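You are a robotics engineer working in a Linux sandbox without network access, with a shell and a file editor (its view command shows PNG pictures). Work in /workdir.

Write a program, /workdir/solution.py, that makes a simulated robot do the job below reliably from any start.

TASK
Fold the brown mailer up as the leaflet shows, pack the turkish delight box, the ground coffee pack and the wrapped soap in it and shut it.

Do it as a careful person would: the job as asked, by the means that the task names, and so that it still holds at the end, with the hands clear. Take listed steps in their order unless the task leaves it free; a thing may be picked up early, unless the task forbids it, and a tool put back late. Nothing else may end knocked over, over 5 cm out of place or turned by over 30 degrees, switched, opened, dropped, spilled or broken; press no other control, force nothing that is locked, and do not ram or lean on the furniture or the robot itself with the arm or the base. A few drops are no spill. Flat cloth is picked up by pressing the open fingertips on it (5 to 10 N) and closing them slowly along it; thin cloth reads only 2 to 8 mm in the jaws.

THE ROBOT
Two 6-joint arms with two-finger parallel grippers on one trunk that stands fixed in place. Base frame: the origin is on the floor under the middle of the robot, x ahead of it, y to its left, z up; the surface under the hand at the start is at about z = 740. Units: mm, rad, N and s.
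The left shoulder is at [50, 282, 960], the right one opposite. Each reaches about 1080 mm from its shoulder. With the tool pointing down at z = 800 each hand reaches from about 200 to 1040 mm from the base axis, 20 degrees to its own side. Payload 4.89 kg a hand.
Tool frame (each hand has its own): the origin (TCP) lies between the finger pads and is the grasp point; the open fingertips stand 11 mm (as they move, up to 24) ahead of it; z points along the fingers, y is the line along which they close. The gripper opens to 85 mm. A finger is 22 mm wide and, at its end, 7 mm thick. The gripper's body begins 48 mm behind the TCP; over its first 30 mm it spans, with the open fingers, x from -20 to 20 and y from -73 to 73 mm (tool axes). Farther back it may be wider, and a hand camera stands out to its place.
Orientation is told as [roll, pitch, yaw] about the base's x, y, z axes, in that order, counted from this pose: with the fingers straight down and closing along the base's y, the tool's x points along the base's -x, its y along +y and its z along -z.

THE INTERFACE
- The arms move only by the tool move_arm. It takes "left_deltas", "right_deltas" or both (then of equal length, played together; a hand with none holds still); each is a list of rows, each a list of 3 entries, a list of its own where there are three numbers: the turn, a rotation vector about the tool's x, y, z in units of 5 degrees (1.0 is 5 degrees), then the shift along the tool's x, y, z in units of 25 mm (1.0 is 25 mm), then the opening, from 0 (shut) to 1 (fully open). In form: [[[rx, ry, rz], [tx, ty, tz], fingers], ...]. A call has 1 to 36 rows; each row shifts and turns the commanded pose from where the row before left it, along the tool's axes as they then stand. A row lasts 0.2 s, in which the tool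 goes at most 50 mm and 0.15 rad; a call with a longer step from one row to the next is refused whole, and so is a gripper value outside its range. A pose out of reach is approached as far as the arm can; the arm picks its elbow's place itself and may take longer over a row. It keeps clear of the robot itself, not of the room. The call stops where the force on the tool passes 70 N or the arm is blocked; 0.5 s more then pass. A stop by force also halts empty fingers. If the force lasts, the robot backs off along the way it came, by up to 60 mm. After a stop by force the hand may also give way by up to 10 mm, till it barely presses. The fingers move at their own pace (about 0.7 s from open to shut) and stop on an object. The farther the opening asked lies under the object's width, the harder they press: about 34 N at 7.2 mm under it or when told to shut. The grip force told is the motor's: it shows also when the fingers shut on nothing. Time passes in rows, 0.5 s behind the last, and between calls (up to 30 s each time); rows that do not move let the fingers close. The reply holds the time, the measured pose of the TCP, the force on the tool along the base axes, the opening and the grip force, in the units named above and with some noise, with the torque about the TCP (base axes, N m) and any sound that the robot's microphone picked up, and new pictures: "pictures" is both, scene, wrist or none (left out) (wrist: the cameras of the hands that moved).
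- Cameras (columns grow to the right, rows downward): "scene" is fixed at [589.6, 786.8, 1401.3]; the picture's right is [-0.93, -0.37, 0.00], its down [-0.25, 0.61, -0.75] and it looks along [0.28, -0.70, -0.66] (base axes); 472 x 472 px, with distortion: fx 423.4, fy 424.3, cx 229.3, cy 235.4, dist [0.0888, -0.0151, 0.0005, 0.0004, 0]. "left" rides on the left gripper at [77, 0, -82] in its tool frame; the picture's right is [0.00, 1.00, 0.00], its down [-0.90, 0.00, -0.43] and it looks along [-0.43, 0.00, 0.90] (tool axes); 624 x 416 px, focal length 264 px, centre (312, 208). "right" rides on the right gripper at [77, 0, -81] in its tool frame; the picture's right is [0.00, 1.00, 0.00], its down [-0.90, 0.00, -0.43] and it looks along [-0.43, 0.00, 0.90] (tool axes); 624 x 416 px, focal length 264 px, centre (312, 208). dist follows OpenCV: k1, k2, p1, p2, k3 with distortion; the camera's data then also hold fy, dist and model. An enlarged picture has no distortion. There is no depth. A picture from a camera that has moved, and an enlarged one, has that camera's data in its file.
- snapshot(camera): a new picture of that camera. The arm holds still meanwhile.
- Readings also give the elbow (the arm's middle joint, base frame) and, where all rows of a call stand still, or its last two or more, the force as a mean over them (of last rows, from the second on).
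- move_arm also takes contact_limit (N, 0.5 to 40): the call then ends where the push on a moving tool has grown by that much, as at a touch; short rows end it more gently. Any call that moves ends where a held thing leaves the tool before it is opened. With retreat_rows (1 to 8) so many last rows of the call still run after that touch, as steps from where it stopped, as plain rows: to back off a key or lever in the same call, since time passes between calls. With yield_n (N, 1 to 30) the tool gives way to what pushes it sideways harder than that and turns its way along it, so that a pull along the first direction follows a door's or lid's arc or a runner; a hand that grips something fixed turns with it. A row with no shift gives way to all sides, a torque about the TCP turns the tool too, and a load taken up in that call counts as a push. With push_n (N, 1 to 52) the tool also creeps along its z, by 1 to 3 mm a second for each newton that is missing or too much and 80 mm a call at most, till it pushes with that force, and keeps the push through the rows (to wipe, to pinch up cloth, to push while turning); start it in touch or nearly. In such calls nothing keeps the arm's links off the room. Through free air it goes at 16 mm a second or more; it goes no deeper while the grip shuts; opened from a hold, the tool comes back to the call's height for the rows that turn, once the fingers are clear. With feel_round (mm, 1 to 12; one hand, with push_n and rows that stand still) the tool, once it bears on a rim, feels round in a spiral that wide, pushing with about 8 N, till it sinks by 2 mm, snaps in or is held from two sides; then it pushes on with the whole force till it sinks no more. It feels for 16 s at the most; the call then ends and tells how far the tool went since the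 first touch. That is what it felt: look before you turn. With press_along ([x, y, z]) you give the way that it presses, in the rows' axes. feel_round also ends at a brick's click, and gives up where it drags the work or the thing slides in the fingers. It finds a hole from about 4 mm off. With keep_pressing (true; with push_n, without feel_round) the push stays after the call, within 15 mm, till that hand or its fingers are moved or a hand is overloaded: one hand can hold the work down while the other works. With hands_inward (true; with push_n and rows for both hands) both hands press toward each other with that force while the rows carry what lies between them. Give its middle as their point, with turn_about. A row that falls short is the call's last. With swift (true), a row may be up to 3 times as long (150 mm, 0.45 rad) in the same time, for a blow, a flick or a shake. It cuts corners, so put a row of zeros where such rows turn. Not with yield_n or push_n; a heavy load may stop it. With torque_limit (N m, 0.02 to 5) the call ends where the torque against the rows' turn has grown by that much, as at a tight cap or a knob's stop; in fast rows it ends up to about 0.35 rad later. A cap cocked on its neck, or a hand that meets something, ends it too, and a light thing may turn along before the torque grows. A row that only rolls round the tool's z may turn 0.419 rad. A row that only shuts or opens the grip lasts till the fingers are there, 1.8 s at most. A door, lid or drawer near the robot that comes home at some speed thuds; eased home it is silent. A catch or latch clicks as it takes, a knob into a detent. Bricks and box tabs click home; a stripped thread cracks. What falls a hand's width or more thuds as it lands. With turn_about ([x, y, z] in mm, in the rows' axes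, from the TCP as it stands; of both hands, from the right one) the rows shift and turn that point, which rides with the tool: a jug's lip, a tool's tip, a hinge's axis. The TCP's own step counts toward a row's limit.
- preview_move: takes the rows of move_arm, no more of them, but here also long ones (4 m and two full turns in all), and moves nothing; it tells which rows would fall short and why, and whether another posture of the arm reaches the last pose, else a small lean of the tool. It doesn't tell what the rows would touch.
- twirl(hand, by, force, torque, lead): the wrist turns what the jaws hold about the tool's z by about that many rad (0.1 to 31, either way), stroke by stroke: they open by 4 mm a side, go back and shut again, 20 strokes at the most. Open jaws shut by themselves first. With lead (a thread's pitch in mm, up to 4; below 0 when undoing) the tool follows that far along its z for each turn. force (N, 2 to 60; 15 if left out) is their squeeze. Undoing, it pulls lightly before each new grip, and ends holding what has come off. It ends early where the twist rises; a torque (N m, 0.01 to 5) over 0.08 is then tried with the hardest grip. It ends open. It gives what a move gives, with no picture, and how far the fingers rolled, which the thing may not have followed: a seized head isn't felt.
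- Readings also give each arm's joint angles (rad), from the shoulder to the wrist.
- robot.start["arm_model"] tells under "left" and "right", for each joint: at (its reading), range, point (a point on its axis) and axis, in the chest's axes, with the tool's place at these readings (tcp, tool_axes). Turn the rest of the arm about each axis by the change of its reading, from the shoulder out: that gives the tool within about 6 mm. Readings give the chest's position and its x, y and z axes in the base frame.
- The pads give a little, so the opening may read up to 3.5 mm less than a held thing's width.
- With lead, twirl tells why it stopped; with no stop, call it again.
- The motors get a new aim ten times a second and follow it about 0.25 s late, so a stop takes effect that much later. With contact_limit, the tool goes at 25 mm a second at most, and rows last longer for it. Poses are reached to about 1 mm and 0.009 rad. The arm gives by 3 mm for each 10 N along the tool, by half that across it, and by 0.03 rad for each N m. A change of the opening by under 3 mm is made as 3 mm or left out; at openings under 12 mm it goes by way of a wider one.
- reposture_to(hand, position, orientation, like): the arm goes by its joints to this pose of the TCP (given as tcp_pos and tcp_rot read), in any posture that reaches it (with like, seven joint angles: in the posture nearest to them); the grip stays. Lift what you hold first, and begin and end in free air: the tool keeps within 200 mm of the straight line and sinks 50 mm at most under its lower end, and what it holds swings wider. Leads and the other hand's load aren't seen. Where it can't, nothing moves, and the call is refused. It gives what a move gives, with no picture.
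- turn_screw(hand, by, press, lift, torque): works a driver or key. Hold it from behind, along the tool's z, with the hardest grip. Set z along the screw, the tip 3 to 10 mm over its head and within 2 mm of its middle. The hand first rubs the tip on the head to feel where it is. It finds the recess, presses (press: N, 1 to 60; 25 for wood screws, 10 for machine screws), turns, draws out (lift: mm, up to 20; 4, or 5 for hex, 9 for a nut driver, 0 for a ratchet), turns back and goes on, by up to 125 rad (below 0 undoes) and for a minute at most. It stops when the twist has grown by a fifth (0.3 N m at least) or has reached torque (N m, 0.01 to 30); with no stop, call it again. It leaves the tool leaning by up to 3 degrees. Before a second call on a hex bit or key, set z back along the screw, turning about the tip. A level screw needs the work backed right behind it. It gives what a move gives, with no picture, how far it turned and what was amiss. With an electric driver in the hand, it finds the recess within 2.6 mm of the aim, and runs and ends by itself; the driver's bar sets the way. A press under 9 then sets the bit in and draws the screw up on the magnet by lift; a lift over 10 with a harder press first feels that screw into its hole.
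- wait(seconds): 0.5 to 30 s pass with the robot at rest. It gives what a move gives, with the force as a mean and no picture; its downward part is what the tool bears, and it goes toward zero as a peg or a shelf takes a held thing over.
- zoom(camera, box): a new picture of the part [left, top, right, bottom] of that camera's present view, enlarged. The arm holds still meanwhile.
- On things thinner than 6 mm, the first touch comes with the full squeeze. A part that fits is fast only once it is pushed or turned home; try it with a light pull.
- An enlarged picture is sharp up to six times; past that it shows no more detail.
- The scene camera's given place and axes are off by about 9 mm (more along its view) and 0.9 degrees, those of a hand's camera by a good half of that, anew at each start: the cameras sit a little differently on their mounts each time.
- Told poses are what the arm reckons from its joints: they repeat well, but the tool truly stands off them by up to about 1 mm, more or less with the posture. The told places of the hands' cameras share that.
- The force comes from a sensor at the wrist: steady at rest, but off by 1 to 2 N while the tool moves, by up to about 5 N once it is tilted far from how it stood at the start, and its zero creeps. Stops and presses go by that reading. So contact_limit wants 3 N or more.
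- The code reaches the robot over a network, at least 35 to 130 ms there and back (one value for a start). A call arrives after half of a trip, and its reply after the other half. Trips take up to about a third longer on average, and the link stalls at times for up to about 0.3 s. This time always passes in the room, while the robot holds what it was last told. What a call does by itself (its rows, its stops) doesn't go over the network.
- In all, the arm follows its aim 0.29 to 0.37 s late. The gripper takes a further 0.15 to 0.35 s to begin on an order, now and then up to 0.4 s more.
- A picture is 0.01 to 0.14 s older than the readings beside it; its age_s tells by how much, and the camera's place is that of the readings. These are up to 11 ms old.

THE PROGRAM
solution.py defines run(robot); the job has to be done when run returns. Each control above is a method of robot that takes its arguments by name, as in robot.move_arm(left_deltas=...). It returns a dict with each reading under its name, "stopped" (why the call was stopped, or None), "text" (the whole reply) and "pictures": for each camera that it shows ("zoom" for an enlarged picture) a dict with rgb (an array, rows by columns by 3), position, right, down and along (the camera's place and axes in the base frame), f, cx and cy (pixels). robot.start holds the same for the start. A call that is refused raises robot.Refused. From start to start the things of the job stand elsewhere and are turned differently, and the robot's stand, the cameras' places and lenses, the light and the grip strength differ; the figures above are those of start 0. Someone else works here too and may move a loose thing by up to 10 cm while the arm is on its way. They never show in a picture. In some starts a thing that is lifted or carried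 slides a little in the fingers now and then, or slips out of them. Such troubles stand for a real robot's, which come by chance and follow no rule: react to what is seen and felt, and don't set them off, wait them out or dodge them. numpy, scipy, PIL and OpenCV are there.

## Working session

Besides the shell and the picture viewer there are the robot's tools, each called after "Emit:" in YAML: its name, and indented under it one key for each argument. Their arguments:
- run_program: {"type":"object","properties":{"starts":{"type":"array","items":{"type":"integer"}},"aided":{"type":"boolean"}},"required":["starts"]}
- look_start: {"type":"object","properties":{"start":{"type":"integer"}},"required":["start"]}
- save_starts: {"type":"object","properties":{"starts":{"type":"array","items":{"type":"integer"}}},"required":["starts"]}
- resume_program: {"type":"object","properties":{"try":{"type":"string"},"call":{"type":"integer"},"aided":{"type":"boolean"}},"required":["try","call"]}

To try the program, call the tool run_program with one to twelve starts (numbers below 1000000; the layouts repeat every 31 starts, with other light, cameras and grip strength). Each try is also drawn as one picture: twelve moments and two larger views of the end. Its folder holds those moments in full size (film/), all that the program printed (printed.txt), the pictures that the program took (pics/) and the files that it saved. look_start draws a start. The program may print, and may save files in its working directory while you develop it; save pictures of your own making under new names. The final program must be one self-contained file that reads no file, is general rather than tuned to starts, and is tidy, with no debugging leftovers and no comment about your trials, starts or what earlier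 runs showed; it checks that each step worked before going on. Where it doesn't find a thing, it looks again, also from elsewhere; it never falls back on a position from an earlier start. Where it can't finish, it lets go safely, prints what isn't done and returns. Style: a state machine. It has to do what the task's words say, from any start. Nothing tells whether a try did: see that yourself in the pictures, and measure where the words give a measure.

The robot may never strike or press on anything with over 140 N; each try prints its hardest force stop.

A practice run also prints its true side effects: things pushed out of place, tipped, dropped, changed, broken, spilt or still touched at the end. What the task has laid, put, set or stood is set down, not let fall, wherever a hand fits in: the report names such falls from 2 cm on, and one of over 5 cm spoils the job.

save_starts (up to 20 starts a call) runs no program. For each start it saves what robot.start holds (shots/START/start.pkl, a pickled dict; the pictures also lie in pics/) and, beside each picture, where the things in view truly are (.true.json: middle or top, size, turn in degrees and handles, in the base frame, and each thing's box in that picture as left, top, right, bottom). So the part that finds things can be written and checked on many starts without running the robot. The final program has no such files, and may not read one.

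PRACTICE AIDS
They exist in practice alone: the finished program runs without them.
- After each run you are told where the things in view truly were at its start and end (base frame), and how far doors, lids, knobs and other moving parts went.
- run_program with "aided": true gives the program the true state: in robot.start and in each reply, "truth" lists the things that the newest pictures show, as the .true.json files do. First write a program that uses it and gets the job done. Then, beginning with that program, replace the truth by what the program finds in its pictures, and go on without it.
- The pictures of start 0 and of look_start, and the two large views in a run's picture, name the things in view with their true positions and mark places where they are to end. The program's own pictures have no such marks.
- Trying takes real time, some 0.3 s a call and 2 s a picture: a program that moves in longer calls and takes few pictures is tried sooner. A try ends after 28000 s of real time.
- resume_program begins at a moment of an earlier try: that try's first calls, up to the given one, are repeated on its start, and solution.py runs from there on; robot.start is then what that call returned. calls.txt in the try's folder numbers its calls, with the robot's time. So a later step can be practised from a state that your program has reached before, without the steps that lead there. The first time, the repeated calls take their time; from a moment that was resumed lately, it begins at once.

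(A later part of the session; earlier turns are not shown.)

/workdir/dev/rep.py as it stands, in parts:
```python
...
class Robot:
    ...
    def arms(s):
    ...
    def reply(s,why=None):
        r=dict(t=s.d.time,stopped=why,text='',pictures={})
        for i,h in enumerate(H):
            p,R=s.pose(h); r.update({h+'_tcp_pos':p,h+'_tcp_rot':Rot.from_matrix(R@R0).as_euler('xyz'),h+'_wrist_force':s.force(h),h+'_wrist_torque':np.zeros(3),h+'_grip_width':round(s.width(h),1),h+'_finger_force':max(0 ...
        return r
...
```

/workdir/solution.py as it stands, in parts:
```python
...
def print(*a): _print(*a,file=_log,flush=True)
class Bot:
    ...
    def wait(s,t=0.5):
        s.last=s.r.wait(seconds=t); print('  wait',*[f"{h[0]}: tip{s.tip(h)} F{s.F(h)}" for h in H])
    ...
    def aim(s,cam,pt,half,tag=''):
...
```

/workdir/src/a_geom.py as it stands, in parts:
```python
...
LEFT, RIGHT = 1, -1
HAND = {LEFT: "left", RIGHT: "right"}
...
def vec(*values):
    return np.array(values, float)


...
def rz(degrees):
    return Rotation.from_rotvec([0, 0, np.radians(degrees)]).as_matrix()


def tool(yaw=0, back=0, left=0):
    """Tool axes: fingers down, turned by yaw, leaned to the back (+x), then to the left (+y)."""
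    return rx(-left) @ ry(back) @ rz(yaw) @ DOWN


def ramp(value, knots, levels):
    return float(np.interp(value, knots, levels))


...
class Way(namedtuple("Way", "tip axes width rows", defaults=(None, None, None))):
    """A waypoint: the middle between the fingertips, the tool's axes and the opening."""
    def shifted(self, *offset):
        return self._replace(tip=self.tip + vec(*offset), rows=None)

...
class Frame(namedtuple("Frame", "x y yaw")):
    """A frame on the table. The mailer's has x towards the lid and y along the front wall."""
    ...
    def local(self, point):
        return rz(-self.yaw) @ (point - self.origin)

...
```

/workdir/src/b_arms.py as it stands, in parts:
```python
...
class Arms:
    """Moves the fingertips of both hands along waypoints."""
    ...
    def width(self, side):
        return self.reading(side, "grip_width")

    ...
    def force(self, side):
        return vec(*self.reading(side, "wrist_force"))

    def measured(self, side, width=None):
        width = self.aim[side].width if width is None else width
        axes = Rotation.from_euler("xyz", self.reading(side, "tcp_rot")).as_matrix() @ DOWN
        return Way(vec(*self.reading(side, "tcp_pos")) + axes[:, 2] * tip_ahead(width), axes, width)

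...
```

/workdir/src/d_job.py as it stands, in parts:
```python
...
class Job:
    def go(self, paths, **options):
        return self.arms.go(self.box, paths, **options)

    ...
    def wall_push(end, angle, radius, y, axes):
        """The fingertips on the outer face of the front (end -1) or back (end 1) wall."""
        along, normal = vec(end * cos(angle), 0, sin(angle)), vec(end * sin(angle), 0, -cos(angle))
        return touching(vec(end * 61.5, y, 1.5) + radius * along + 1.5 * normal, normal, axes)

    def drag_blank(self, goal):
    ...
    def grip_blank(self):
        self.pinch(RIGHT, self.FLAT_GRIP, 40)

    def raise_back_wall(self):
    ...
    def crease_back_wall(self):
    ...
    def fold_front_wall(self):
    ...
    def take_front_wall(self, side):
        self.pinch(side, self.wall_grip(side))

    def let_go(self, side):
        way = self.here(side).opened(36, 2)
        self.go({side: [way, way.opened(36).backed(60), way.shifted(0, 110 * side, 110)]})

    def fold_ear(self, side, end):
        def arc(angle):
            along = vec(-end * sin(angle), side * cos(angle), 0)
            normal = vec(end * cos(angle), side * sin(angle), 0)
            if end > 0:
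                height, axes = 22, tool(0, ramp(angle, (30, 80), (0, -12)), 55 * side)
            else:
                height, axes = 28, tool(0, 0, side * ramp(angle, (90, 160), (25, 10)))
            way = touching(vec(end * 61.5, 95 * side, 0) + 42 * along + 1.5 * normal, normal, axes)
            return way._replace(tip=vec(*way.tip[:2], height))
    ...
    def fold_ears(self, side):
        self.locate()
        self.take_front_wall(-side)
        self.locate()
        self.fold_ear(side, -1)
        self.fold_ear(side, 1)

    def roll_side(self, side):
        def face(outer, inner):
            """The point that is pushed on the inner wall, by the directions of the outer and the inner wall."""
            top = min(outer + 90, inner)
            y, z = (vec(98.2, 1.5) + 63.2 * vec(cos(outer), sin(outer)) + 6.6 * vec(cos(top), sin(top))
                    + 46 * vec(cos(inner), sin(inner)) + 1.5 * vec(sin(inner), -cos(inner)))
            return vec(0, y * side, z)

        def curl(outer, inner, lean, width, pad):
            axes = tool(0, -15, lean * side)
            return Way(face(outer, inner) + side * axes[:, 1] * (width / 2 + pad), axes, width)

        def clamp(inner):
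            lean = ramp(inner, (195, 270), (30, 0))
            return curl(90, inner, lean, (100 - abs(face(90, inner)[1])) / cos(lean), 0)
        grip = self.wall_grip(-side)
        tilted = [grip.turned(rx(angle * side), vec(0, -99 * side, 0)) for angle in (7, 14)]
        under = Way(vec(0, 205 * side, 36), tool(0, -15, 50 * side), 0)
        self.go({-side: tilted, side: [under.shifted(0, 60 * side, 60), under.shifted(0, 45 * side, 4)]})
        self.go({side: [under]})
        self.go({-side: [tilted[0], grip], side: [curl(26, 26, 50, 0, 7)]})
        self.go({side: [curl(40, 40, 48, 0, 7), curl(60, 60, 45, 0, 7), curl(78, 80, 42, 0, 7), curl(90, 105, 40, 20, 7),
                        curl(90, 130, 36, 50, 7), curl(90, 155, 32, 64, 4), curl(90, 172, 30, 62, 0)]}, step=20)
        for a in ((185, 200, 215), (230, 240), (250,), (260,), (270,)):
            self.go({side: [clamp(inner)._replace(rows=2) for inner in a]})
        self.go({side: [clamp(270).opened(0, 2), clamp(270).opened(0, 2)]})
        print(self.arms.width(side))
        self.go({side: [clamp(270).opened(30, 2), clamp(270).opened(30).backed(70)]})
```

```bash
cd /workdir/dev; python3 - <<'E'
import re
p='/workdir/src/d_job.py'; s=open(p).read()
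s=re.sub(r"height, axes = \d+, tool\(0, ramp\(angle, \(\d+, \d+\), \(0, -\d+\)\), \d+ \* side\)","height, axes = 20, tool(0, ramp(angle, (20, 70), (0, -14)), 53 * side)",s)
s=s.replace("0) + 42 * along","0) + 41 * along").replace("        print(self.arms.width(side))\n","")
open(p,'w').write(s)
E
cat > aid.py <<'E'


# ================================================================ DEVELOPMENT AID
import sys
np.set_printoptions(precision=1, suppress=True, linewidth=200)
_log = open('log.txt', 'w')
def log(*a): print(*a, file=_log, flush=True)
SHORT = lambda k: {'lid': 'LID'}.get(k, ''.join(w[0] for w in k.split()).upper())
class Spy:
    """wraps the robot: counts calls, keeps the truth"""
    def __init__(s, r, base=0):
        s.r = r; s.start = r.start; s.Refused = r.Refused; s.n = base; s.truth = {}; s.fresh = {}; s.note(r.start)
    def note(s, rep):
        if rep.get('truth'):
            s.fresh = {t['name'].replace('brown mailer ', ''): t for t in rep['truth']}; s.truth.update(s.fresh)
    def __getattr__(s, k):
        def f(**kw):
            rep = getattr(s.r, k)(**kw); s.n += 1; s.note(rep)
            odd = [l for l in rep['text'].split('\n') if l and not l.startswith(('t:', 'left_', 'right_', 'chest', 'truth')) and 'joints allow' not in l]
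            if odd and k not in ('snapshot', 'zoom'): log('      TEXT', ' | '.join(odd)[:330])
            return rep
        return f
    def frame(s):
        T = s.fresh if 'brown mailer' in s.fresh else s.truth; t = T['brown mailer']; th = t['yaw'] + 90
        if 'left outer wall' in T and 'right outer wall' in T:
            d = vec(*T['left outer wall']['pivot']) - vec(*T['right outer wall']['pivot']); th = np.degrees(np.arctan2(-d[0], d[1]))
        return Frame(t['centre'][0], t['centre'][1], th)
    def peek(s):
        s.snapshot(camera='scene'); f = s.frame()
        return f"({f.x:.0f},{f.y:.0f},{f.yaw:.1f}) t{s.truth['brown mailer']['tilt']} " + ' '.join(f"{SHORT(k)}={t['now']:.0f}" for k, t in sorted(s.fresh.items()) if abs(t.get('now', 0)) > 2.5)
def watch(job, spy, peek=True):
    A = job.arms; go = A.go; job.peeking = peek
    def go2(frame, paths, *a, **k):
        try: return go(frame, paths, *a, **k)
        finally:
            fr = sys._getframe(1)
            while fr.f_code.co_name in ('go', 'go2'): fr = fr.f_back
            R = rz(-job.box.yaw)
            log(f"#{spy.n} t{A.reply['t']:.0f} {fr.f_code.co_name}", *[f"{HAND[h][0]}:{job.box.local(A.measured(h).tip)} e{R @ (A.measured(h).tip - A.aim[h].tip)} F{R @ A.force(h)} w{A.width(h)}" for h in paths])
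            if job.peeking: log('      ', spy.peek())
    A.go = go2
def aided(robot, base=0, peek=True):
    spy = Spy(robot, base); j = Job.__new__(Job); j.arms = Arms(spy)
    def locate(*a, **k):
        log('  locate', spy.peek()); j.box = spy.frame(); return j.box
    j.locate = locate; locate(); watch(j, spy, peek)
    return j, spy
E
cat > mk.sh <<'E'
#!/bin/bash
# usage: mk.sh run_file  -> solution.py for an aided try
cd /workdir; cat src/a_geom.py src/b_arms.py $(ls src/c_*.py 2>/dev/null) src/d_job.py dev/aid.py $1 > solution.py; python3 -m py_compile solution.py && echo built
E
chmod +x mk.sh
cat > r15.py <<'E'
def run(robot):
    j, spy = aided(robot, peek=False)
    j.drag_blank(Frame(575 + 66, 245, 0))
    j.go({LEFT: [Way(vec(0, 120, 150), tool(-45), 0)], RIGHT: [Way(vec(-170, -130, 150), tool(45, -30, -15), 40)]})
    j.grip_blank(); j.locate()
    j.box = Frame(575 + 64, 245, 0); j.go({RIGHT: [j.FLAT_GRIP]}, step=10); j.locate()
    j.peeking = True
    j.raise_back_wall(); j.locate(); j.crease_back_wall(); j.locate(); j.fold_front_wall()
    j.fold_ears(LEFT); j.let_go(RIGHT); j.fold_ears(RIGHT); j.locate(); j.roll_side(RIGHT)
    j.let_go(LEFT); j.locate(); j.take_front_wall(RIGHT); j.locate(); j.roll_side(LEFT); j.let_go(RIGHT)
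E
./mk.sh dev/r15.py
```

```text
built
```

Emit:
run_program:
  starts: [0]
  aided: true

```text
start 0: the program crashed; ended at 169 s after 117 calls; force stops 1, the hardest at 70 N; side effects: parcel front is still touched; parcel right inner is still touched; picture: runs/015_start0/film.png
truly, at the start (base frame, mm): brown mailer middle [773.0, 206.0, 741.0], turned -81.0 degrees; turkish delight box middle [710.0, -120.0, 755.0], turned -90.0 degrees; brown mailer inside top [777.0, 207.0, 743.0], turned -81.0 degrees; ground coffee pack middle [775.0, -215.0, 754.0], turned -90.0 degrees; wrapped soap middle [835.0, -115.0, 754.0], turned -90.0 degrees; brown mailer front wall middle [682.0, 192.0, 741.0], turned to 0.0 degrees (shut 90.0, open 0.0); brown mailer left front ear middle [664.0, 313.0, 741.0], turned to -0.0 degrees (shut 90.0, open 0.0); brown mailer left outer wall middle [753.0, 335.0, 741.0], turned to 0.0 degrees (shut 90.0, open 0.0); brown mailer left wall top middle [748.0, 369.0, 741.0], turned to 0.0 degrees (shut 90.0, open 0.0); cream goods tray middle [770.0, -165.0, 747.0], turned -90.0 degrees; brown mailer right front ear middle [701.0, 71.0, 741.0], turned to -0.0 degrees (shut 90.0, open 0.0); brown mailer left inner wall middle [742.0, 403.0, 741.0], turned to 0.0 degrees (shut 90.0, open 0.0); brown mailer back wall middle [865.0, 220.0, 741.0], turned to -0.0 degrees (shut 90.0, open 0.0); brown mailer right outer wall middle [793.0, 78.0, 741.0], turned to 0.0 degrees (shut 90.0, open 0.0); brown mailer left back ear middle [845.0, 341.0, 741.0], turned to 0.0 degrees (shut 90.0, open 0.0); brown mailer right wall top middle [799.0, 43.0, 741.0], turned to 0.0 degrees (shut 90.0, open 0.0)
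truly, at the end (base frame, mm): brown mailer middle [653.0, 233.0, 741.0], turned -99.0 degrees; turkish delight box middle [710.0, -120.0, 755.0], turned -90.0 degrees; brown mailer inside top [657.0, 232.0, 743.0], turned -99.0 degrees; ground coffee pack middle [775.0, -215.0, 754.0], turned -90.0 degrees; wrapped soap middle [835.0, -115.0, 754.0], turned -90.0 degrees; brown mailer right inner wall middle [640.0, 154.0, 806.0], turned to 84.2 degrees (shut 90.0, open 0.0); brown mailer right front ear middle [604.0, 144.0, 772.0], turned to 88.6 degrees (shut 90.0, open 0.0); brown mailer right wall top middle [635.0, 123.0, 806.0], turned to 24.9 degrees (shut 90.0, open 0.0); brown mailer front wall middle [592.0, 243.0, 773.0], turned to 89.2 degrees (shut 90.0, open 0.0); brown mailer right outer wall middle [636.0, 129.0, 772.0], turned to 77.1 degrees (shut 90.0, open 0.0); brown mailer right back ear middle [684.0, 146.0, 776.0], turned to 121.3 degrees (shut 90.0, open 0.0); brown mailer back wall middle [720.0, 222.0, 773.0], turned to 78.7 degrees (shut 90.0, open 0.0); brown mailer right lid wing middle [720.0, 110.0, 863.0], turned to 0.3 degrees (shut 90.0, open 0.0); brown mailer left front ear middle [635.0, 334.0, 772.0], turned to 85.4 degrees (shut 90.0, open 0.0); brown mailer lid middle [738.0, 219.0, 862.0], turned to -0.5 degrees (shut 90.0, open 0.0); brown mailer left lid wing middle [756.0, 328.0, 863.0], turned to 1.2 degrees (shut 90.0, open 0.0)
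truly, parts that move: brown mailer front wall turns from 90 (shut) to 0 (open) degrees: 0 at the start, -0.6 to 144.8 on the way, 89.2 at the end; brown mailer left front ear turns from 90 (shut) to 0 (open) degrees: -0 at the start, -15.4 to 163.6 on the way, 85.4 at the end; brown mailer left outer wall turns from 90 (shut) to 0 (open) degrees: 0 at the start, -0.3 to 12.9 on the way, 3.1 at the end; brown mailer left wall top turns from 90 (shut) to 0 (open) degrees: 0 at the start, -0.7 to 0.1 on the way, 0.1 at the end; brown mailer right front ear turns from 90 (shut) to 0 (open) degrees: -0 at the start, -15.3 to 162.7 on the way, 88.6 at the end; brown mailer left inner wall turns from 90 (shut) to 0 (open) degrees: 0 at the start, 0 to 0.8 on the way, 0.4 at the end; brown mailer back wall turns from 90 (shut) to 0 (open) degrees: -0 at the start, -0 to 146.9 on the way, 78.7 at the end; brown mailer right outer wall turns from 90 (shut) to 0 (open) degrees: 0 at the start, 0 to 90.4 on the way, 77.1 at the end
Traceback (most recent call last):
  File "solution.py", line 400, in run
    j.let_go(LEFT); j.locate(); j.take_front_wall(RIGHT); j.locate(); j.roll_side(LEFT); j.let_go(RIGHT)
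                                ~~~~~~~~~~~~~~~~~^^^^^^^
  File "solution.py", line 289, in take_front_wall
    self.pinch(side, self.wall_grip(side))
    ~~~~~~~~~~^^^^^^^^^^^^^^^^^^^^^^^^^^^^
  File "solution.py", line 227, in pinch
    self.go({side: [way.opened(opening).backed(75), way.opened(opening), way.opened(8, 4), way.opened(0), way.opened(0, 2)]})
    ~~~~~~~^^^^^^^^^^^^^^^^^^^^^^^^^^^^^^^^^^^^^^^^^^^^^^^^^^^^^^^^^^^^^^^^^^^^^^^^^^^^^^^^^^^^^^^^^^^^^^^^^^^^^^^^^^^^^^^^^^
  File "solution.py", line 214, in go
    return self.arms.go(self.box, paths, **options)
           ~~~~~~~~~~~~^^^^^^^^^^^^^^^^^^^^^^^^^^^^
  File "solution.py", line 377, in go2
    try: return go(frame, paths, *a, **k)
                ~~^^^^^^^^^^^^^^^^^^^^^^^
  File "solution.py", line 189, in go
    raise Trouble(why or "a pose is out of reach")
<run_path>.Trouble: stopped in row 16 (right hand): the force on the tool passed its limit at 70 N (the readings are from after the stop); the commanded pose is now the measured one
```

```bash
cd /workdir; cut -c1-260 runs/015_start0/log.txt
```

```text
  locate (773,206,8.8) t0 
  locate (773,206,8.8) t0 
#3 t3 drag_blank l:[44.5 -0.1  2.3] e[-0.5 -0.1  6.3] F[-4.1  0.7 14. ] w85.5
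#4 t8 drag_blank l:[-104.5   71.    36.9] e[-0.1  0.5  0.9] F[ 0.4 -0.1 -0.6] w85.3
  locate (657,231,7.3) t0 
#6 t10 drag_blank l:[45.   0.2  2.4] e[0.  0.2 6.4] F[-4.4  2.4 16.1] w85.5
#7 t12 drag_blank l:[27.9 19.7 36.1] e[-0.2  0.6  0.1] F[-0.3 -0.4 -0.9] w85.3
  locate (643,241,6.7) t0 
#9 t15 run l:[  0.  120.4 150.2] e[0.  0.4 0.2] F[ 0.  -1.3 -0.5] w0.0 r:[-169.4 -130.1  149.8] e[ 0.6 -0.1 -0.2] F[0.3 1.8 0.8] w40.8
#10 t23 pinch r:[-94.8 -24.8   1.3] e[ 0.2  0.2 -0.2] F[ 1.3  6.  -0.8] w2.9
  locate (642,242,6.7) t0 
#12 t24 run r:[-95.3 -25.6   1.4] e[-0.3 -0.6 -0.1] F[ 0.3  5.9 -0.8] w2.9
  locate (638,246,0.3) t0 
#14 t28 raise_back_wall l:[101.8  45.4   4.9] e[0.5 0.8 1.4] F[0.6 0.5 4.9] w0.0
       (638,246,0.6) t0 
#16 t33 raise_back_wall r:[-65.7 -26.   90.4] e[ 1.  -1.  -0.9] F[ 2.4  5.6 -1.2] w2.9
       (651,247,0.6) t34 BW=33
#18 t34 raise_back_wall l:[101.4 215.5  66.7] e[ 0.   0.9 -0.3] F[ 1.1  0.1 -0.6] w0.0
       (650,248,0.6) t35 
#20 t36 raise_back_wall r:[-94.6 -26.    1.3] e[ 0.4 -1.  -0.2] F[ 0.4  6.  -0.4] w2.9
       (639,247,0.6) t0 
  locate (639,247,0.6) t0 
#23 t40 crease_back_wall l:[193.4 126.4  30. ] e[0.2 1.1 0.1] F[ 1.9  0.1 -0.2] w0.0
       (639,248,1.0) t0 BW=27
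#25 t44 crease_back_wall l:[35.9 -5.  39.8] e[0.9 0.8 1.6] F[ 3.3 -0.1  2.8] w0.0
       (641,233,-6.7) t0 BW=135
#27 t46 crease_back_wall l:[27.7 -3.5 29.3] e[ 6.2  1.5 16.6] F[ 8.9  3.3 32.9] w0.0
       (640,234,-6.4) t0 BW=147 LBE=-20 RBE=-20
#29 t50 crease_back_wall l:[ 92.5 213.7 122.2] e[ 0.2  0.6 -0.3] F[ 2.  -0.  -0.5] w0.0
       (642,234,-7.0) t0 BW=77 LBE=-8
  locate (642,234,-7.0) t0 BW=77 LBE=-8
#32 t53 hold_down l:[  7.9 186.    5.8] e[-0.1  0.9 -0.1] F[ 0.5 -0.9  0.9] w70.5
       (642,234,-6.7) t0 BW=76 LBE=-8
#34 t56 press l:[  8.9 185.8   3. ] e[ 0.9  0.6 -2.9] F[-2.5 -5.7 32. ] w72.8
       (642,234,-7.0) t0 BW=76 LBE=-8
#36 t57 press l:[  8.7 185.7   3. ] e[ 1.5  2.3 -2.9] F[-2.9 -2.2 32.1] w73.3
       (642,234,-7.0) t0 BW=76 LBE=-8
#38 t62 fold_front_wall r:[-80.3 -27.2  29.8] e[-0.  -2.2  0.5] F[ 0.3 -0.3  0.2] w2.9
       (643,234,-6.7) t0 BW=75 FW=56 LBE=-8
#40 t67 fold_front_wall r:[-103.6  -33.9   16.5] e[ 0.7 -0.9 -1. ] F[-0.4  2.3  1. ] w0.0
       (643,234,-6.7) t0 BW=75 FW=47 LBE=-8
#42 t70 fold_front_wall r:[-37.4 -14.5  38.4] e[-1.5 -0.6  0.7] F[-4.9  3.   2. ] w0.0
       (647,233,-5.6) t0 BW=75 FW=123 LBE=-8
#44 t72 fold_front_wall r:[-17.5 -14.3  27.5] e[-3.   0.6 12.1] F[-12.1   0.5  22.6] w0.0
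       (655,233,-3.8) t0 BW=74 FW=145 LBE=-8 LFE=-15 RBE=-8 RFE=-15
#46 t75 fold_front_wall r:[-92.8 -33.   95.8] e[ 0.2 -1.4 -0.5] F[-0.3  2.1  0.7] w0.0
       (655,233,-3.8) t0 BW=74 FW=76 LBE=-8 LFE=-4 RFE=-4
      TEXT stopped in row 4 (left hand): the held thing left the tool; the commanded pose is now the measured one
#49 t78 unpress l:[  7.2 183.1  40.8] e[-0.1 -0.3 -0.1] F[ 0.4 -0.1 -0.1] w69.7
       (655,233,-3.5) t0 BW=74 FW=76 LBE=-8 LFE=-4 RFE=-4
#50 t78 unpress l:[  7.2 183.1  40.8] e[-0.1 -0.3 -0.1] F[ 0.4 -0.1 -0.1] w69.7
       (655,233,-3.5) t0 BW=74 FW=76 LBE=-8 LFE=-4 RFE=-4
  locate (655,233,-3.5) t0 BW=74 FW=76 LBE=-8 LFE=-4 RFE=-4
#53 t88 pinch r:[-61.7 -41.9  27.4] e[-0.2  0.1  0.4] F[0.  3.  1.5] w2.9
       (655,232,-3.2) t0 BW=72 FW=89 LBE=-8 LFE=-4 RFE=-4
  locate (655,232,-3.2) t0 BW=72 FW=89 LBE=-8 LFE=-4 RFE=-4
#56 t92 fold_ear l:[-131.9  130.8   28.7] e[0.1 0.8 0.7] F[ 1.3 -0.1  0.5] w0.0
       (655,232,-3.2) t0 BW=72 FW=90 LFE=-4 RBE=-8 RFE=-4
#58 t96 fold_ear l:[-38.8  63.4  28.2] e[-0.4  0.7  0.2] F[ 1.9  0.4 -0.3] w0.0
       (655,232,-2.9) t0 BW=71 FW=90 LBE=-8 LFE=164 RBE=-8 RFE=-4
#60 t98 fold_ear l:[-20.4 153.9 136.9] e[0.1 0.3 0.1] F[ 0.9 -0.4 -0.6] w0.0
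       (655,232,-3.5) t0 BW=71 FW=90 LFE=86 RBE=-8 RFE=-4
#62 t100 fold_ear l:[131.6 128.6  19.6] e[-0.4 -1.4 -0.4] F[ 1.6  0.3 -1. ] w0.0
       (655,232,-3.2) t0 BW=70 FW=90 LBE=-8 LFE=86 RFE=-4
#64 t104 fold_ear l:[38.  57.4 20.4] e[-0.7 -0.5  0.4] F[0.2 0.2 0. ] w0.0
       (656,232,-3.8) t0 BW=70 FW=89 LBE=152 LFE=86 RFE=-4
#66 t106 fold_ear l:[  2.3 196.2  90. ] e[ 0.2  0.4 -0.1] F[ 1.6 -1.5 -0.8] w0.0
       (655,232,-3.5) t0 BW=70 FW=90 LBE=79 LFE=86 RFE=-4
#68 t109 let_go r:[ -61.8 -150.8  137.1] e[-0.  -0.1  0.1] F[-0.3  3.2  0.9] w35.9
       (655,232,-3.5) t0 LBE=79 LFE=86 RFE=-4
  locate (655,232,-3.5) t0 LBE=79 LFE=86 RFE=-4
#71 t115 pinch l:[-62.7  42.4  28. ] e[-1.2  0.4  1. ] F[ 0.  -0.3  0. ] w2.9
       (654,233,-3.8) t0 BW=69 FW=90 LBE=79 LFE=86 RFE=-4
  locate (654,233,-3.8) t0 BW=69 FW=90 LBE=79 LFE=86 RFE=-4
#74 t120 fold_ear r:[-132.2 -130.5   28.4] e[-0.2 -0.5  0.4] F[-0.1  2.9  1. ] w0.0
       (654,233,-4.1) t0 BW=69 FW=90 LBE=79 LFE=86 RFE=-4
#76 t124 fold_ear r:[-38.2 -63.8  28.8] e[ 0.3 -1.1  0.8] F[0.1 0.8 1. ] w0.0
       (654,233,-4.1) t0 BW=69 FW=90 LBE=79 LFE=86 RBE=-8 RFE=163
#78 t126 fold_ear r:[ -20.7 -153.9  137.6] e[-0.2 -0.3  0.8] F[-0.5  3.2  0.8] w0.0
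       (654,232,-4.1) t0 BW=69 FW=90 LBE=79 LFE=86 RFE=86
#80 t129 fold_ear r:[ 131.7 -131.1   21.3] e[-0.3 -1.1  1.3] F[-0.9  5.9  0.4] w0.0
       (654,232,-4.1) t0 BW=69 FW=90 LBE=79 LFE=86 RBE=-8
#82 t133 fold_ear r:[ 37.7 -58.4  21.4] e[-1.  -0.5  1.4] F[-1.6  5.3  0.8] w0.0
       (654,233,-3.8) t0 BW=71 FW=90 LBE=79 LFE=86 RBE=152 RFE=85
#84 t135 fold_ear r:[   1.1 -196.2   91.3] e[-1.  -0.4  1.2] F[-0.4  5.4  0.2] w0.0
       (654,232,-4.1) t0 BW=71 FW=90 LBE=79 LFE=86 RBE=80 RFE=85
  locate (654,232,-4.1) t0 BW=71 FW=90 LBE=79 LFE=86 RBE=80 RFE=85
#87 t137 roll_side l:[-62.4  50.7  40.7] e[-0.9  0.5  0.7] F[ 1.1 -1.3  1. ] w2.9 r:[  -0.3 -250.7   41.4] e[-0.3 -0.7  1.4] F[-0.2  4.7  0.5] w0.0
       (653,236,-4.5) t13 BW=71 FW=90 LBE=79 LFE=86 LOW=13 RFE=85
#89 t138 roll_side r:[  -0.7 -205.8   36.9] e[-0.7 -0.8  0.9] F[-0.5  4.9  0.3] w0.0
       (653,236,-4.5) t13 BW=71 FW=90 LBE=79 LFE=86 LOW=13 RBE=80 RFE=85
#91 t140 roll_side l:[-62.3  42.   27.8] e[-0.8 -0.   0.8] F[ 0.7 -0.1  1. ] w2.9 r:[  -0.8 -208.2   46.7] e[-0.8 -0.8  1.1] F[-0.4  4.3 -1. ] w0.0
       (653,232,-4.4) t0 BW=71 FW=90 LBE=79 LFE=86 RBE=80 RFE=85 RIW=7 ROW=23 RWT=8
#93 t144 roll_side r:[ -0.4 -74.3  59.9] e[-0.4 -1.1  1.9] F[0.1 0.9 3.4] w61.1
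       (653,233,-4.4) t0 BW=71 FW=90 LBE=79 LFE=86 RBE=98 RFE=90 RIW=35 ROW=90 RWT=50
      TEXT stopped in row 6 (right hand): the held thing left the tool; the commanded pose is now the measured one
#96 t148 roll_side r:[  0.4 -75.9  36.4] e[0.4 0.6 6.4] F[-0.   1.7 14.9] w52.5
       (653,233,-4.4) t0 BW=71 FW=90 LBE=79 LFE=86 RBE=92 RFE=90 RIW=97 ROW=90 RWT=23
#97 t148 roll_side r:[  0.4 -75.9  36.4] e[0.4 0.6 6.4] F[-0.   1.7 14.9] w52.5
       (653,233,-4.4) t0 BW=71 FW=90 LBE=79 LFE=86 RBE=92 RFE=90 RIW=97 ROW=90 RWT=23
#99 t149 roll_side r:[  0.5 -77.   35.6] e[ 0.5  6.7 13.5] F[-0.1 10.2 24.5] w45.5
       (653,233,-4.4) t0 BW=72 FW=90 LBE=79 LFE=86 RBE=89 RFE=90 RIW=107 ROW=90 RWT=20
#101 t151 roll_side r:[  0.5 -79.1  35.4] e[ 0.5  8.1 15.2] F[-0.8 16.2 27. ] w43.9
       (653,232,-4.1) t0 BW=72 FW=90 LBE=79 LFE=86 RBE=89 RFE=90 RIW=108 ROW=90 RWT=21
#103 t153 roll_side r:[  0.2 -81.5  34.7] e[ 0.2  9.5 15.7] F[ 1.  20.1 28.3] w42.1
       (653,230,-4.7) t0 BW=73 FW=90 LBE=79 LFE=86 RBE=89 RFE=90 RIW=109 ROW=90 RWT=23
#105 t155 roll_side r:[ -0.  -84.5  33.4] e[-0.  10.5 14.7] F[-0.5 23.5 26. ] w39.5
       (653,228,-4.7) t0 BW=74 FW=90 LBE=79 LFE=86 RBE=89 RFE=90 RIW=111 ROW=90 RWT=26
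#107 t157 roll_side r:[ -0.3 -85.4  32.7] e[-0.3  9.7 14. ] F[ 0.1 20.5 25. ] w38.5
       (653,228,-4.7) t0 BW=75 FW=90 LBE=79 LFE=86 RBE=89 RFE=90 RIW=111 ROW=90 RWT=28
      TEXT stopped in row 4 (right hand): the held thing left the tool; the commanded pose is now the measured one
#110 t162 roll_side r:[-17.7 -95.1  86.1] e[ 0.5 -0.1 -0.2] F[ 0.6 -0.1  1.2] w29.1
       (654,230,-4.7) t3 FW=90 LBE=79 LFE=86 LOW=3 RBE=83 RFE=88 RIW=75 ROW=70 RWT=28
#111 t162 roll_side r:[-17.7 -95.1  86.1] e[ 0.5 -0.1 -0.2] F[ 0.6 -0.1  1.2] w29.1
       (654,230,-4.7) t3 FW=90 LBE=79 LFE=86 LOW=3 RBE=83 RFE=88 RIW=75 ROW=70 RWT=28
#113 t165 let_go l:[-62.4 153.8 139. ] e[-0.9  0.7 -0.3] F[ 0.1 -0.3 -0.9] w35.9
       (655,232,-5.0) t0 BW=75 FW=77 LFE=86 RBE=80 RFE=85 RIW=74 ROW=60 RWT=27
  locate (655,232,-5.0) t0 BW=75 FW=77 LFE=86 RBE=80 RFE=85 RIW=74 ROW=60 RWT=27
      TEXT stops so far: 1, the hardest at 70 N | stopped in row 16 (right hand): the force on the tool passed its limit at 70 N (the readings are from after the stop); the commanded pose is now the measured one
#116 t169 pinch r:[-54.1 -46.4  68.9] e[0. 0. 0.] F[ 1.6  2.  11.1] w28.3
       (653,233,-9.0) t0 BW=79 FW=89 LFE=85 RBE=121 RFE=89 RIW=84 ROW=77 RWT=25
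```

View /workdir/runs/015_start0/film.png

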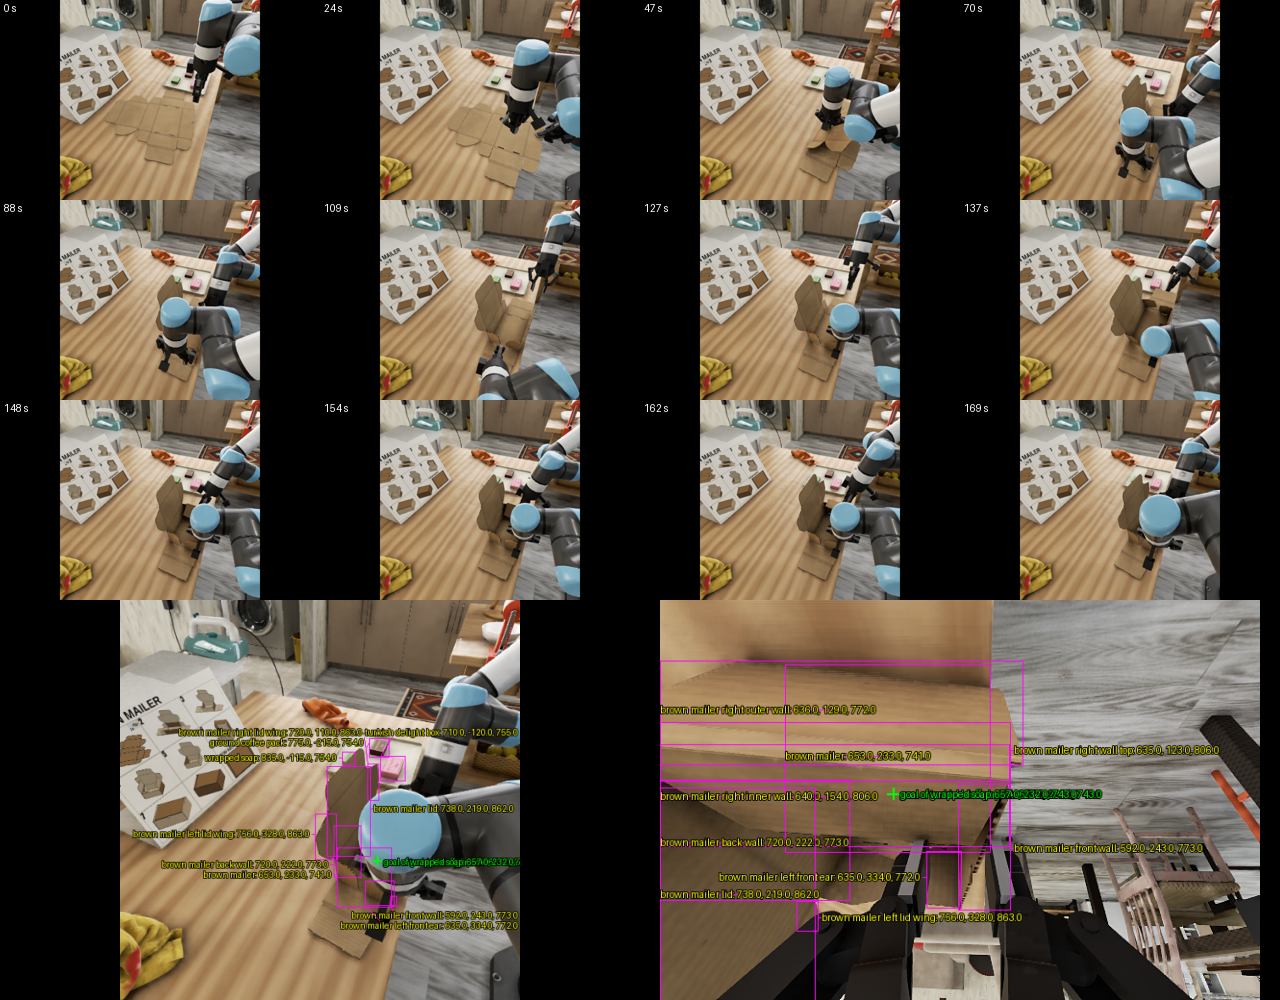

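```bash
cd /workdir; sed -n 22,30p runs/015_start0/calls.txt | cut -c1-150
cat > dev/r16.py <<'E'
def run(robot):
    j, spy = aided(robot, base=26)
    def arc(angle): return j.wall_push(1, angle, 55, 0, tool(-90, 0, 8))
    j.go({LEFT: [arc(135)]}, step=10)
    for a in (148, 156, 164, 170, 176, 182):
        j.go({LEFT: [arc(a)._replace(rows=2)]})
        j.go({LEFT: [arc(a)._replace(rows=4)]})
        if spy.fresh.get('back wall', {}).get('now', 0) > 164 or np.linalg.norm(j.arms.force(LEFT)) > 52: break
    def arc(angle): return j.wall_push(1, angle, 55, 0, tool(-90, ramp(angle, (100, 150), (30, 0)), 8))
    j.go({LEFT: [arc(angle) for angle in range(160, 79, -10)] + [arc(80).shifted(0, 200, 40)]})
    spy.wait(seconds=5); log(spy.peek())
E
dev/mk.sh dev/r16.py
```

```text
22 36.7 s snapshot
23 39.5 s move_arm
24 39.6 s snapshot
25 43.9 s move_arm
26 44.0 s snapshot
27 46.4 s move_arm
28 46.5 s snapshot
29 49.9 s move_arm
30 50.0 s snapshot
built
```

Emit:
resume_program:
  try: "015_start0"
  call: 26
  aided: true

```text
start 0: the program ran to its end; ended at 75 s after 31 calls; force stops 0; side effects: parcel front is still touched; picture: runs/016_start0/film.png
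truly, at the start (base frame, mm): brown mailer middle [773.0, 206.0, 741.0], turned -81.0 degrees; turkish delight box middle [710.0, -120.0, 755.0], turned -90.0 degrees; brown mailer inside top [777.0, 207.0, 743.0], turned -81.0 degrees; ground coffee pack middle [775.0, -215.0, 754.0], turned -90.0 degrees; wrapped soap middle [835.0, -115.0, 754.0], turned -90.0 degrees; brown mailer front wall middle [682.0, 192.0, 741.0], turned to 0.0 degrees (shut 90.0, open 0.0); brown mailer left front ear middle [664.0, 313.0, 741.0], turned to -0.0 degrees (shut 90.0, open 0.0); brown mailer left outer wall middle [753.0, 335.0, 741.0], turned to 0.0 degrees (shut 90.0, open 0.0); brown mailer left wall top middle [748.0, 369.0, 741.0], turned to 0.0 degrees (shut 90.0, open 0.0); cream goods tray middle [770.0, -165.0, 747.0], turned -90.0 degrees; brown mailer right front ear middle [701.0, 71.0, 741.0], turned to -0.0 degrees (shut 90.0, open 0.0); brown mailer left inner wall middle [742.0, 403.0, 741.0], turned to 0.0 degrees (shut 90.0, open 0.0); brown mailer back wall middle [865.0, 220.0, 741.0], turned to -0.0 degrees (shut 90.0, open 0.0); brown mailer right outer wall middle [793.0, 78.0, 741.0], turned to 0.0 degrees (shut 90.0, open 0.0); brown mailer left back ear middle [845.0, 341.0, 741.0], turned to 0.0 degrees (shut 90.0, open 0.0); brown mailer right wall top middle [799.0, 43.0, 741.0], turned to 0.0 degrees (shut 90.0, open 0.0)
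truly, at the end (base frame, mm): brown mailer middle [642.0, 233.0, 742.0], turned -97.0 degrees; turkish delight box middle [710.0, -120.0, 755.0], turned -90.0 degrees; brown mailer inside top [646.0, 233.0, 743.0], turned -97.0 degrees; ground coffee pack middle [775.0, -215.0, 754.0], turned -90.0 degrees; wrapped soap middle [835.0, -115.0, 754.0], turned -90.0 degrees; brown mailer front wall middle [550.0, 244.0, 742.0], turned to -0.1 degrees (shut 90.0, open 0.0); brown mailer right front ear middle [536.0, 123.0, 742.0], turned to 0.0 degrees (shut 90.0, open 0.0); brown mailer left lid wing middle [693.0, 338.0, 863.0], turned to 1.2 degrees (shut 90.0, open 0.0); brown mailer left back ear middle [730.0, 338.0, 775.0], turned to -44.0 degrees (shut 90.0, open 0.0); brown mailer left inner wall middle [666.0, 431.0, 742.0], turned to 0.0 degrees (shut 90.0, open 0.0); brown mailer right outer wall middle [626.0, 104.0, 742.0], turned to 0.0 degrees (shut 90.0, open 0.0); brown mailer left wall top middle [662.0, 397.0, 742.0], turned to -0.0 degrees (shut 90.0, open 0.0); brown mailer left outer wall middle [658.0, 362.0, 742.0], turned to 0.0 degrees (shut 90.0, open 0.0); brown mailer left front ear middle [566.0, 366.0, 742.0], turned to 0.3 degrees (shut 90.0, open 0.0); brown mailer right wall top middle [622.0, 70.0, 742.0], turned to 0.5 degrees (shut 90.0, open 0.0); brown mailer back wall middle [697.0, 227.0, 773.0], turned to 100.4 degrees (shut 90.0, open 0.0)
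truly, parts that move: brown mailer front wall turns from 90 (shut) to 0 (open) degrees: 0 at the start, -0.6 to 0.6 on the way, -0.1 at the end; brown mailer left front ear turns from 90 (shut) to 0 (open) degrees: -0 at the start, -0 to 0.3 on the way, 0.3 at the end; brown mailer left outer wall turns from 90 (shut) to 0 (open) degrees: 0 at the start, 0 to 0.1 on the way, 0 at the end; brown mailer left wall top turns from 90 (shut) to 0 (open) degrees: 0 at the start, 0 to 0 on the way, -0 at the end; brown mailer right front ear turns from 90 (shut) to 0 (open) degrees: -0 at the start, -0 to -0 on the way, 0 at the end; brown mailer left inner wall turns from 90 (shut) to 0 (open) degrees: 0 at the start, 0 to 0 on the way, 0 at the end; brown mailer back wall turns from 90 (shut) to 0 (open) degrees: -0 at the start, -0 to 163.4 on the way, 100.4 at the end; brown mailer right outer wall turns from 90 (shut) to 0 (open) degrees: 0 at the start, 0 to 0.3 on the way, 0 at the end
```

```bash
cd /workdir; cut -c1-260 runs/016_start0/log.txt
```

```text
  locate (641,233,-6.7) t0 BW=135
#28 t46 run l:[30.5 -7.  42.2] e[-0.2  0.1 -0.3] F[2.  1.5 1. ] w0.0
       (642,233,-6.7) t0 BW=134
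#30 t47 run l:[25.3 -7.7 37. ] e[2.7 0.8 3.9] F[ 7.   3.4 10.3] w0.0
       (641,233,-7.0) t0 BW=140 LBE=-6 RBE=-6
#32 t49 run l:[23.8 -7.7 35.2] e[1.2 0.9 2.1] F[3.5 3.2 6.9] w0.0
       (641,233,-7.0) t0 BW=142 LBE=-13 RBE=-13
#34 t50 run l:[22.  -7.6 32.6] e[3.1 1.6 6. ] F[ 7.5  5.4 15.4] w0.0
       (641,233,-7.0) t0 BW=145 LBE=-18 RBE=-18
#36 t52 run l:[20.9 -7.8 31. ] e[2.  1.5 4.4] F[ 5.9  5.6 12.7] w0.0
       (641,233,-7.0) t0 BW=147 LBE=-25 RBE=-25
#38 t53 run l:[19.6 -7.7 29. ] e[3.6 2.  9.5] F[ 5.5  5.4 23. ] w0.0
       (641,233,-7.0) t0 BW=150 LBE=-31 RBE=-31
#40 t55 run l:[18.5 -7.6 26.8] e[2.4 2.1 7.3] F[ 3.6  4.8 20.3] w0.0
       (641,233,-7.0) t0 BW=153 LBE=-42 RBE=-42
#42 t56 run l:[16.8 -7.9 23. ] e[2.2 2.  9. ] F[ 1.9  4.5 23. ] w0.0
       (641,233,-7.0) t0 BW=157 LBE=-58 RBE=-58
#44 t58 run l:[15.1 -7.9 19.5] e[0.5 2.1 5.5] F[ 0.   4.8 17.1] w0.0
       (641,233,-7.0) t0 BW=162 LBE=-75 RBE=-75
#46 t59 run l:[14.8 -7.9 18.4] e[ 4.8  2.2 10.1] F[ 8.7  7.4 24.1] w0.0
       (641,233,-7.0) t0 BW=163 LBE=-78 RBE=-78
#48 t61 run l:[14.7 -8.  18.3] e[ 4.7  2.1 10. ] F[ 8.2  7.1 24.7] w0.0
       (641,233,-7.0) t0 BW=163 LBE=-79 RBE=-79
#50 t62 run l:[13.9 -8.  17.8] e[ 9.   2.1 15.3] F[18.1  3.7 32.2] w0.0
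       (640,233,-7.0) t0 BW=163 LBE=-79 RBE=-79
#52 t64 run l:[13.4 -8.  17.7] e[ 8.6  2.1 15.2] F[15.2  3.5 34.6] w0.0
       (640,233,-6.7) t0 BW=163 LBE=-79 RBE=-79
#54 t69 run l:[ 77.9 200.2  90. ] e[-0.7 -1.  -1.7] F[ 0.8 -0.2 -0.5] w0.0
       (642,233,-7.0) t0 BW=100 LBE=-44
(642,233,-7.0) t0 BW=100 LBE=-44
```

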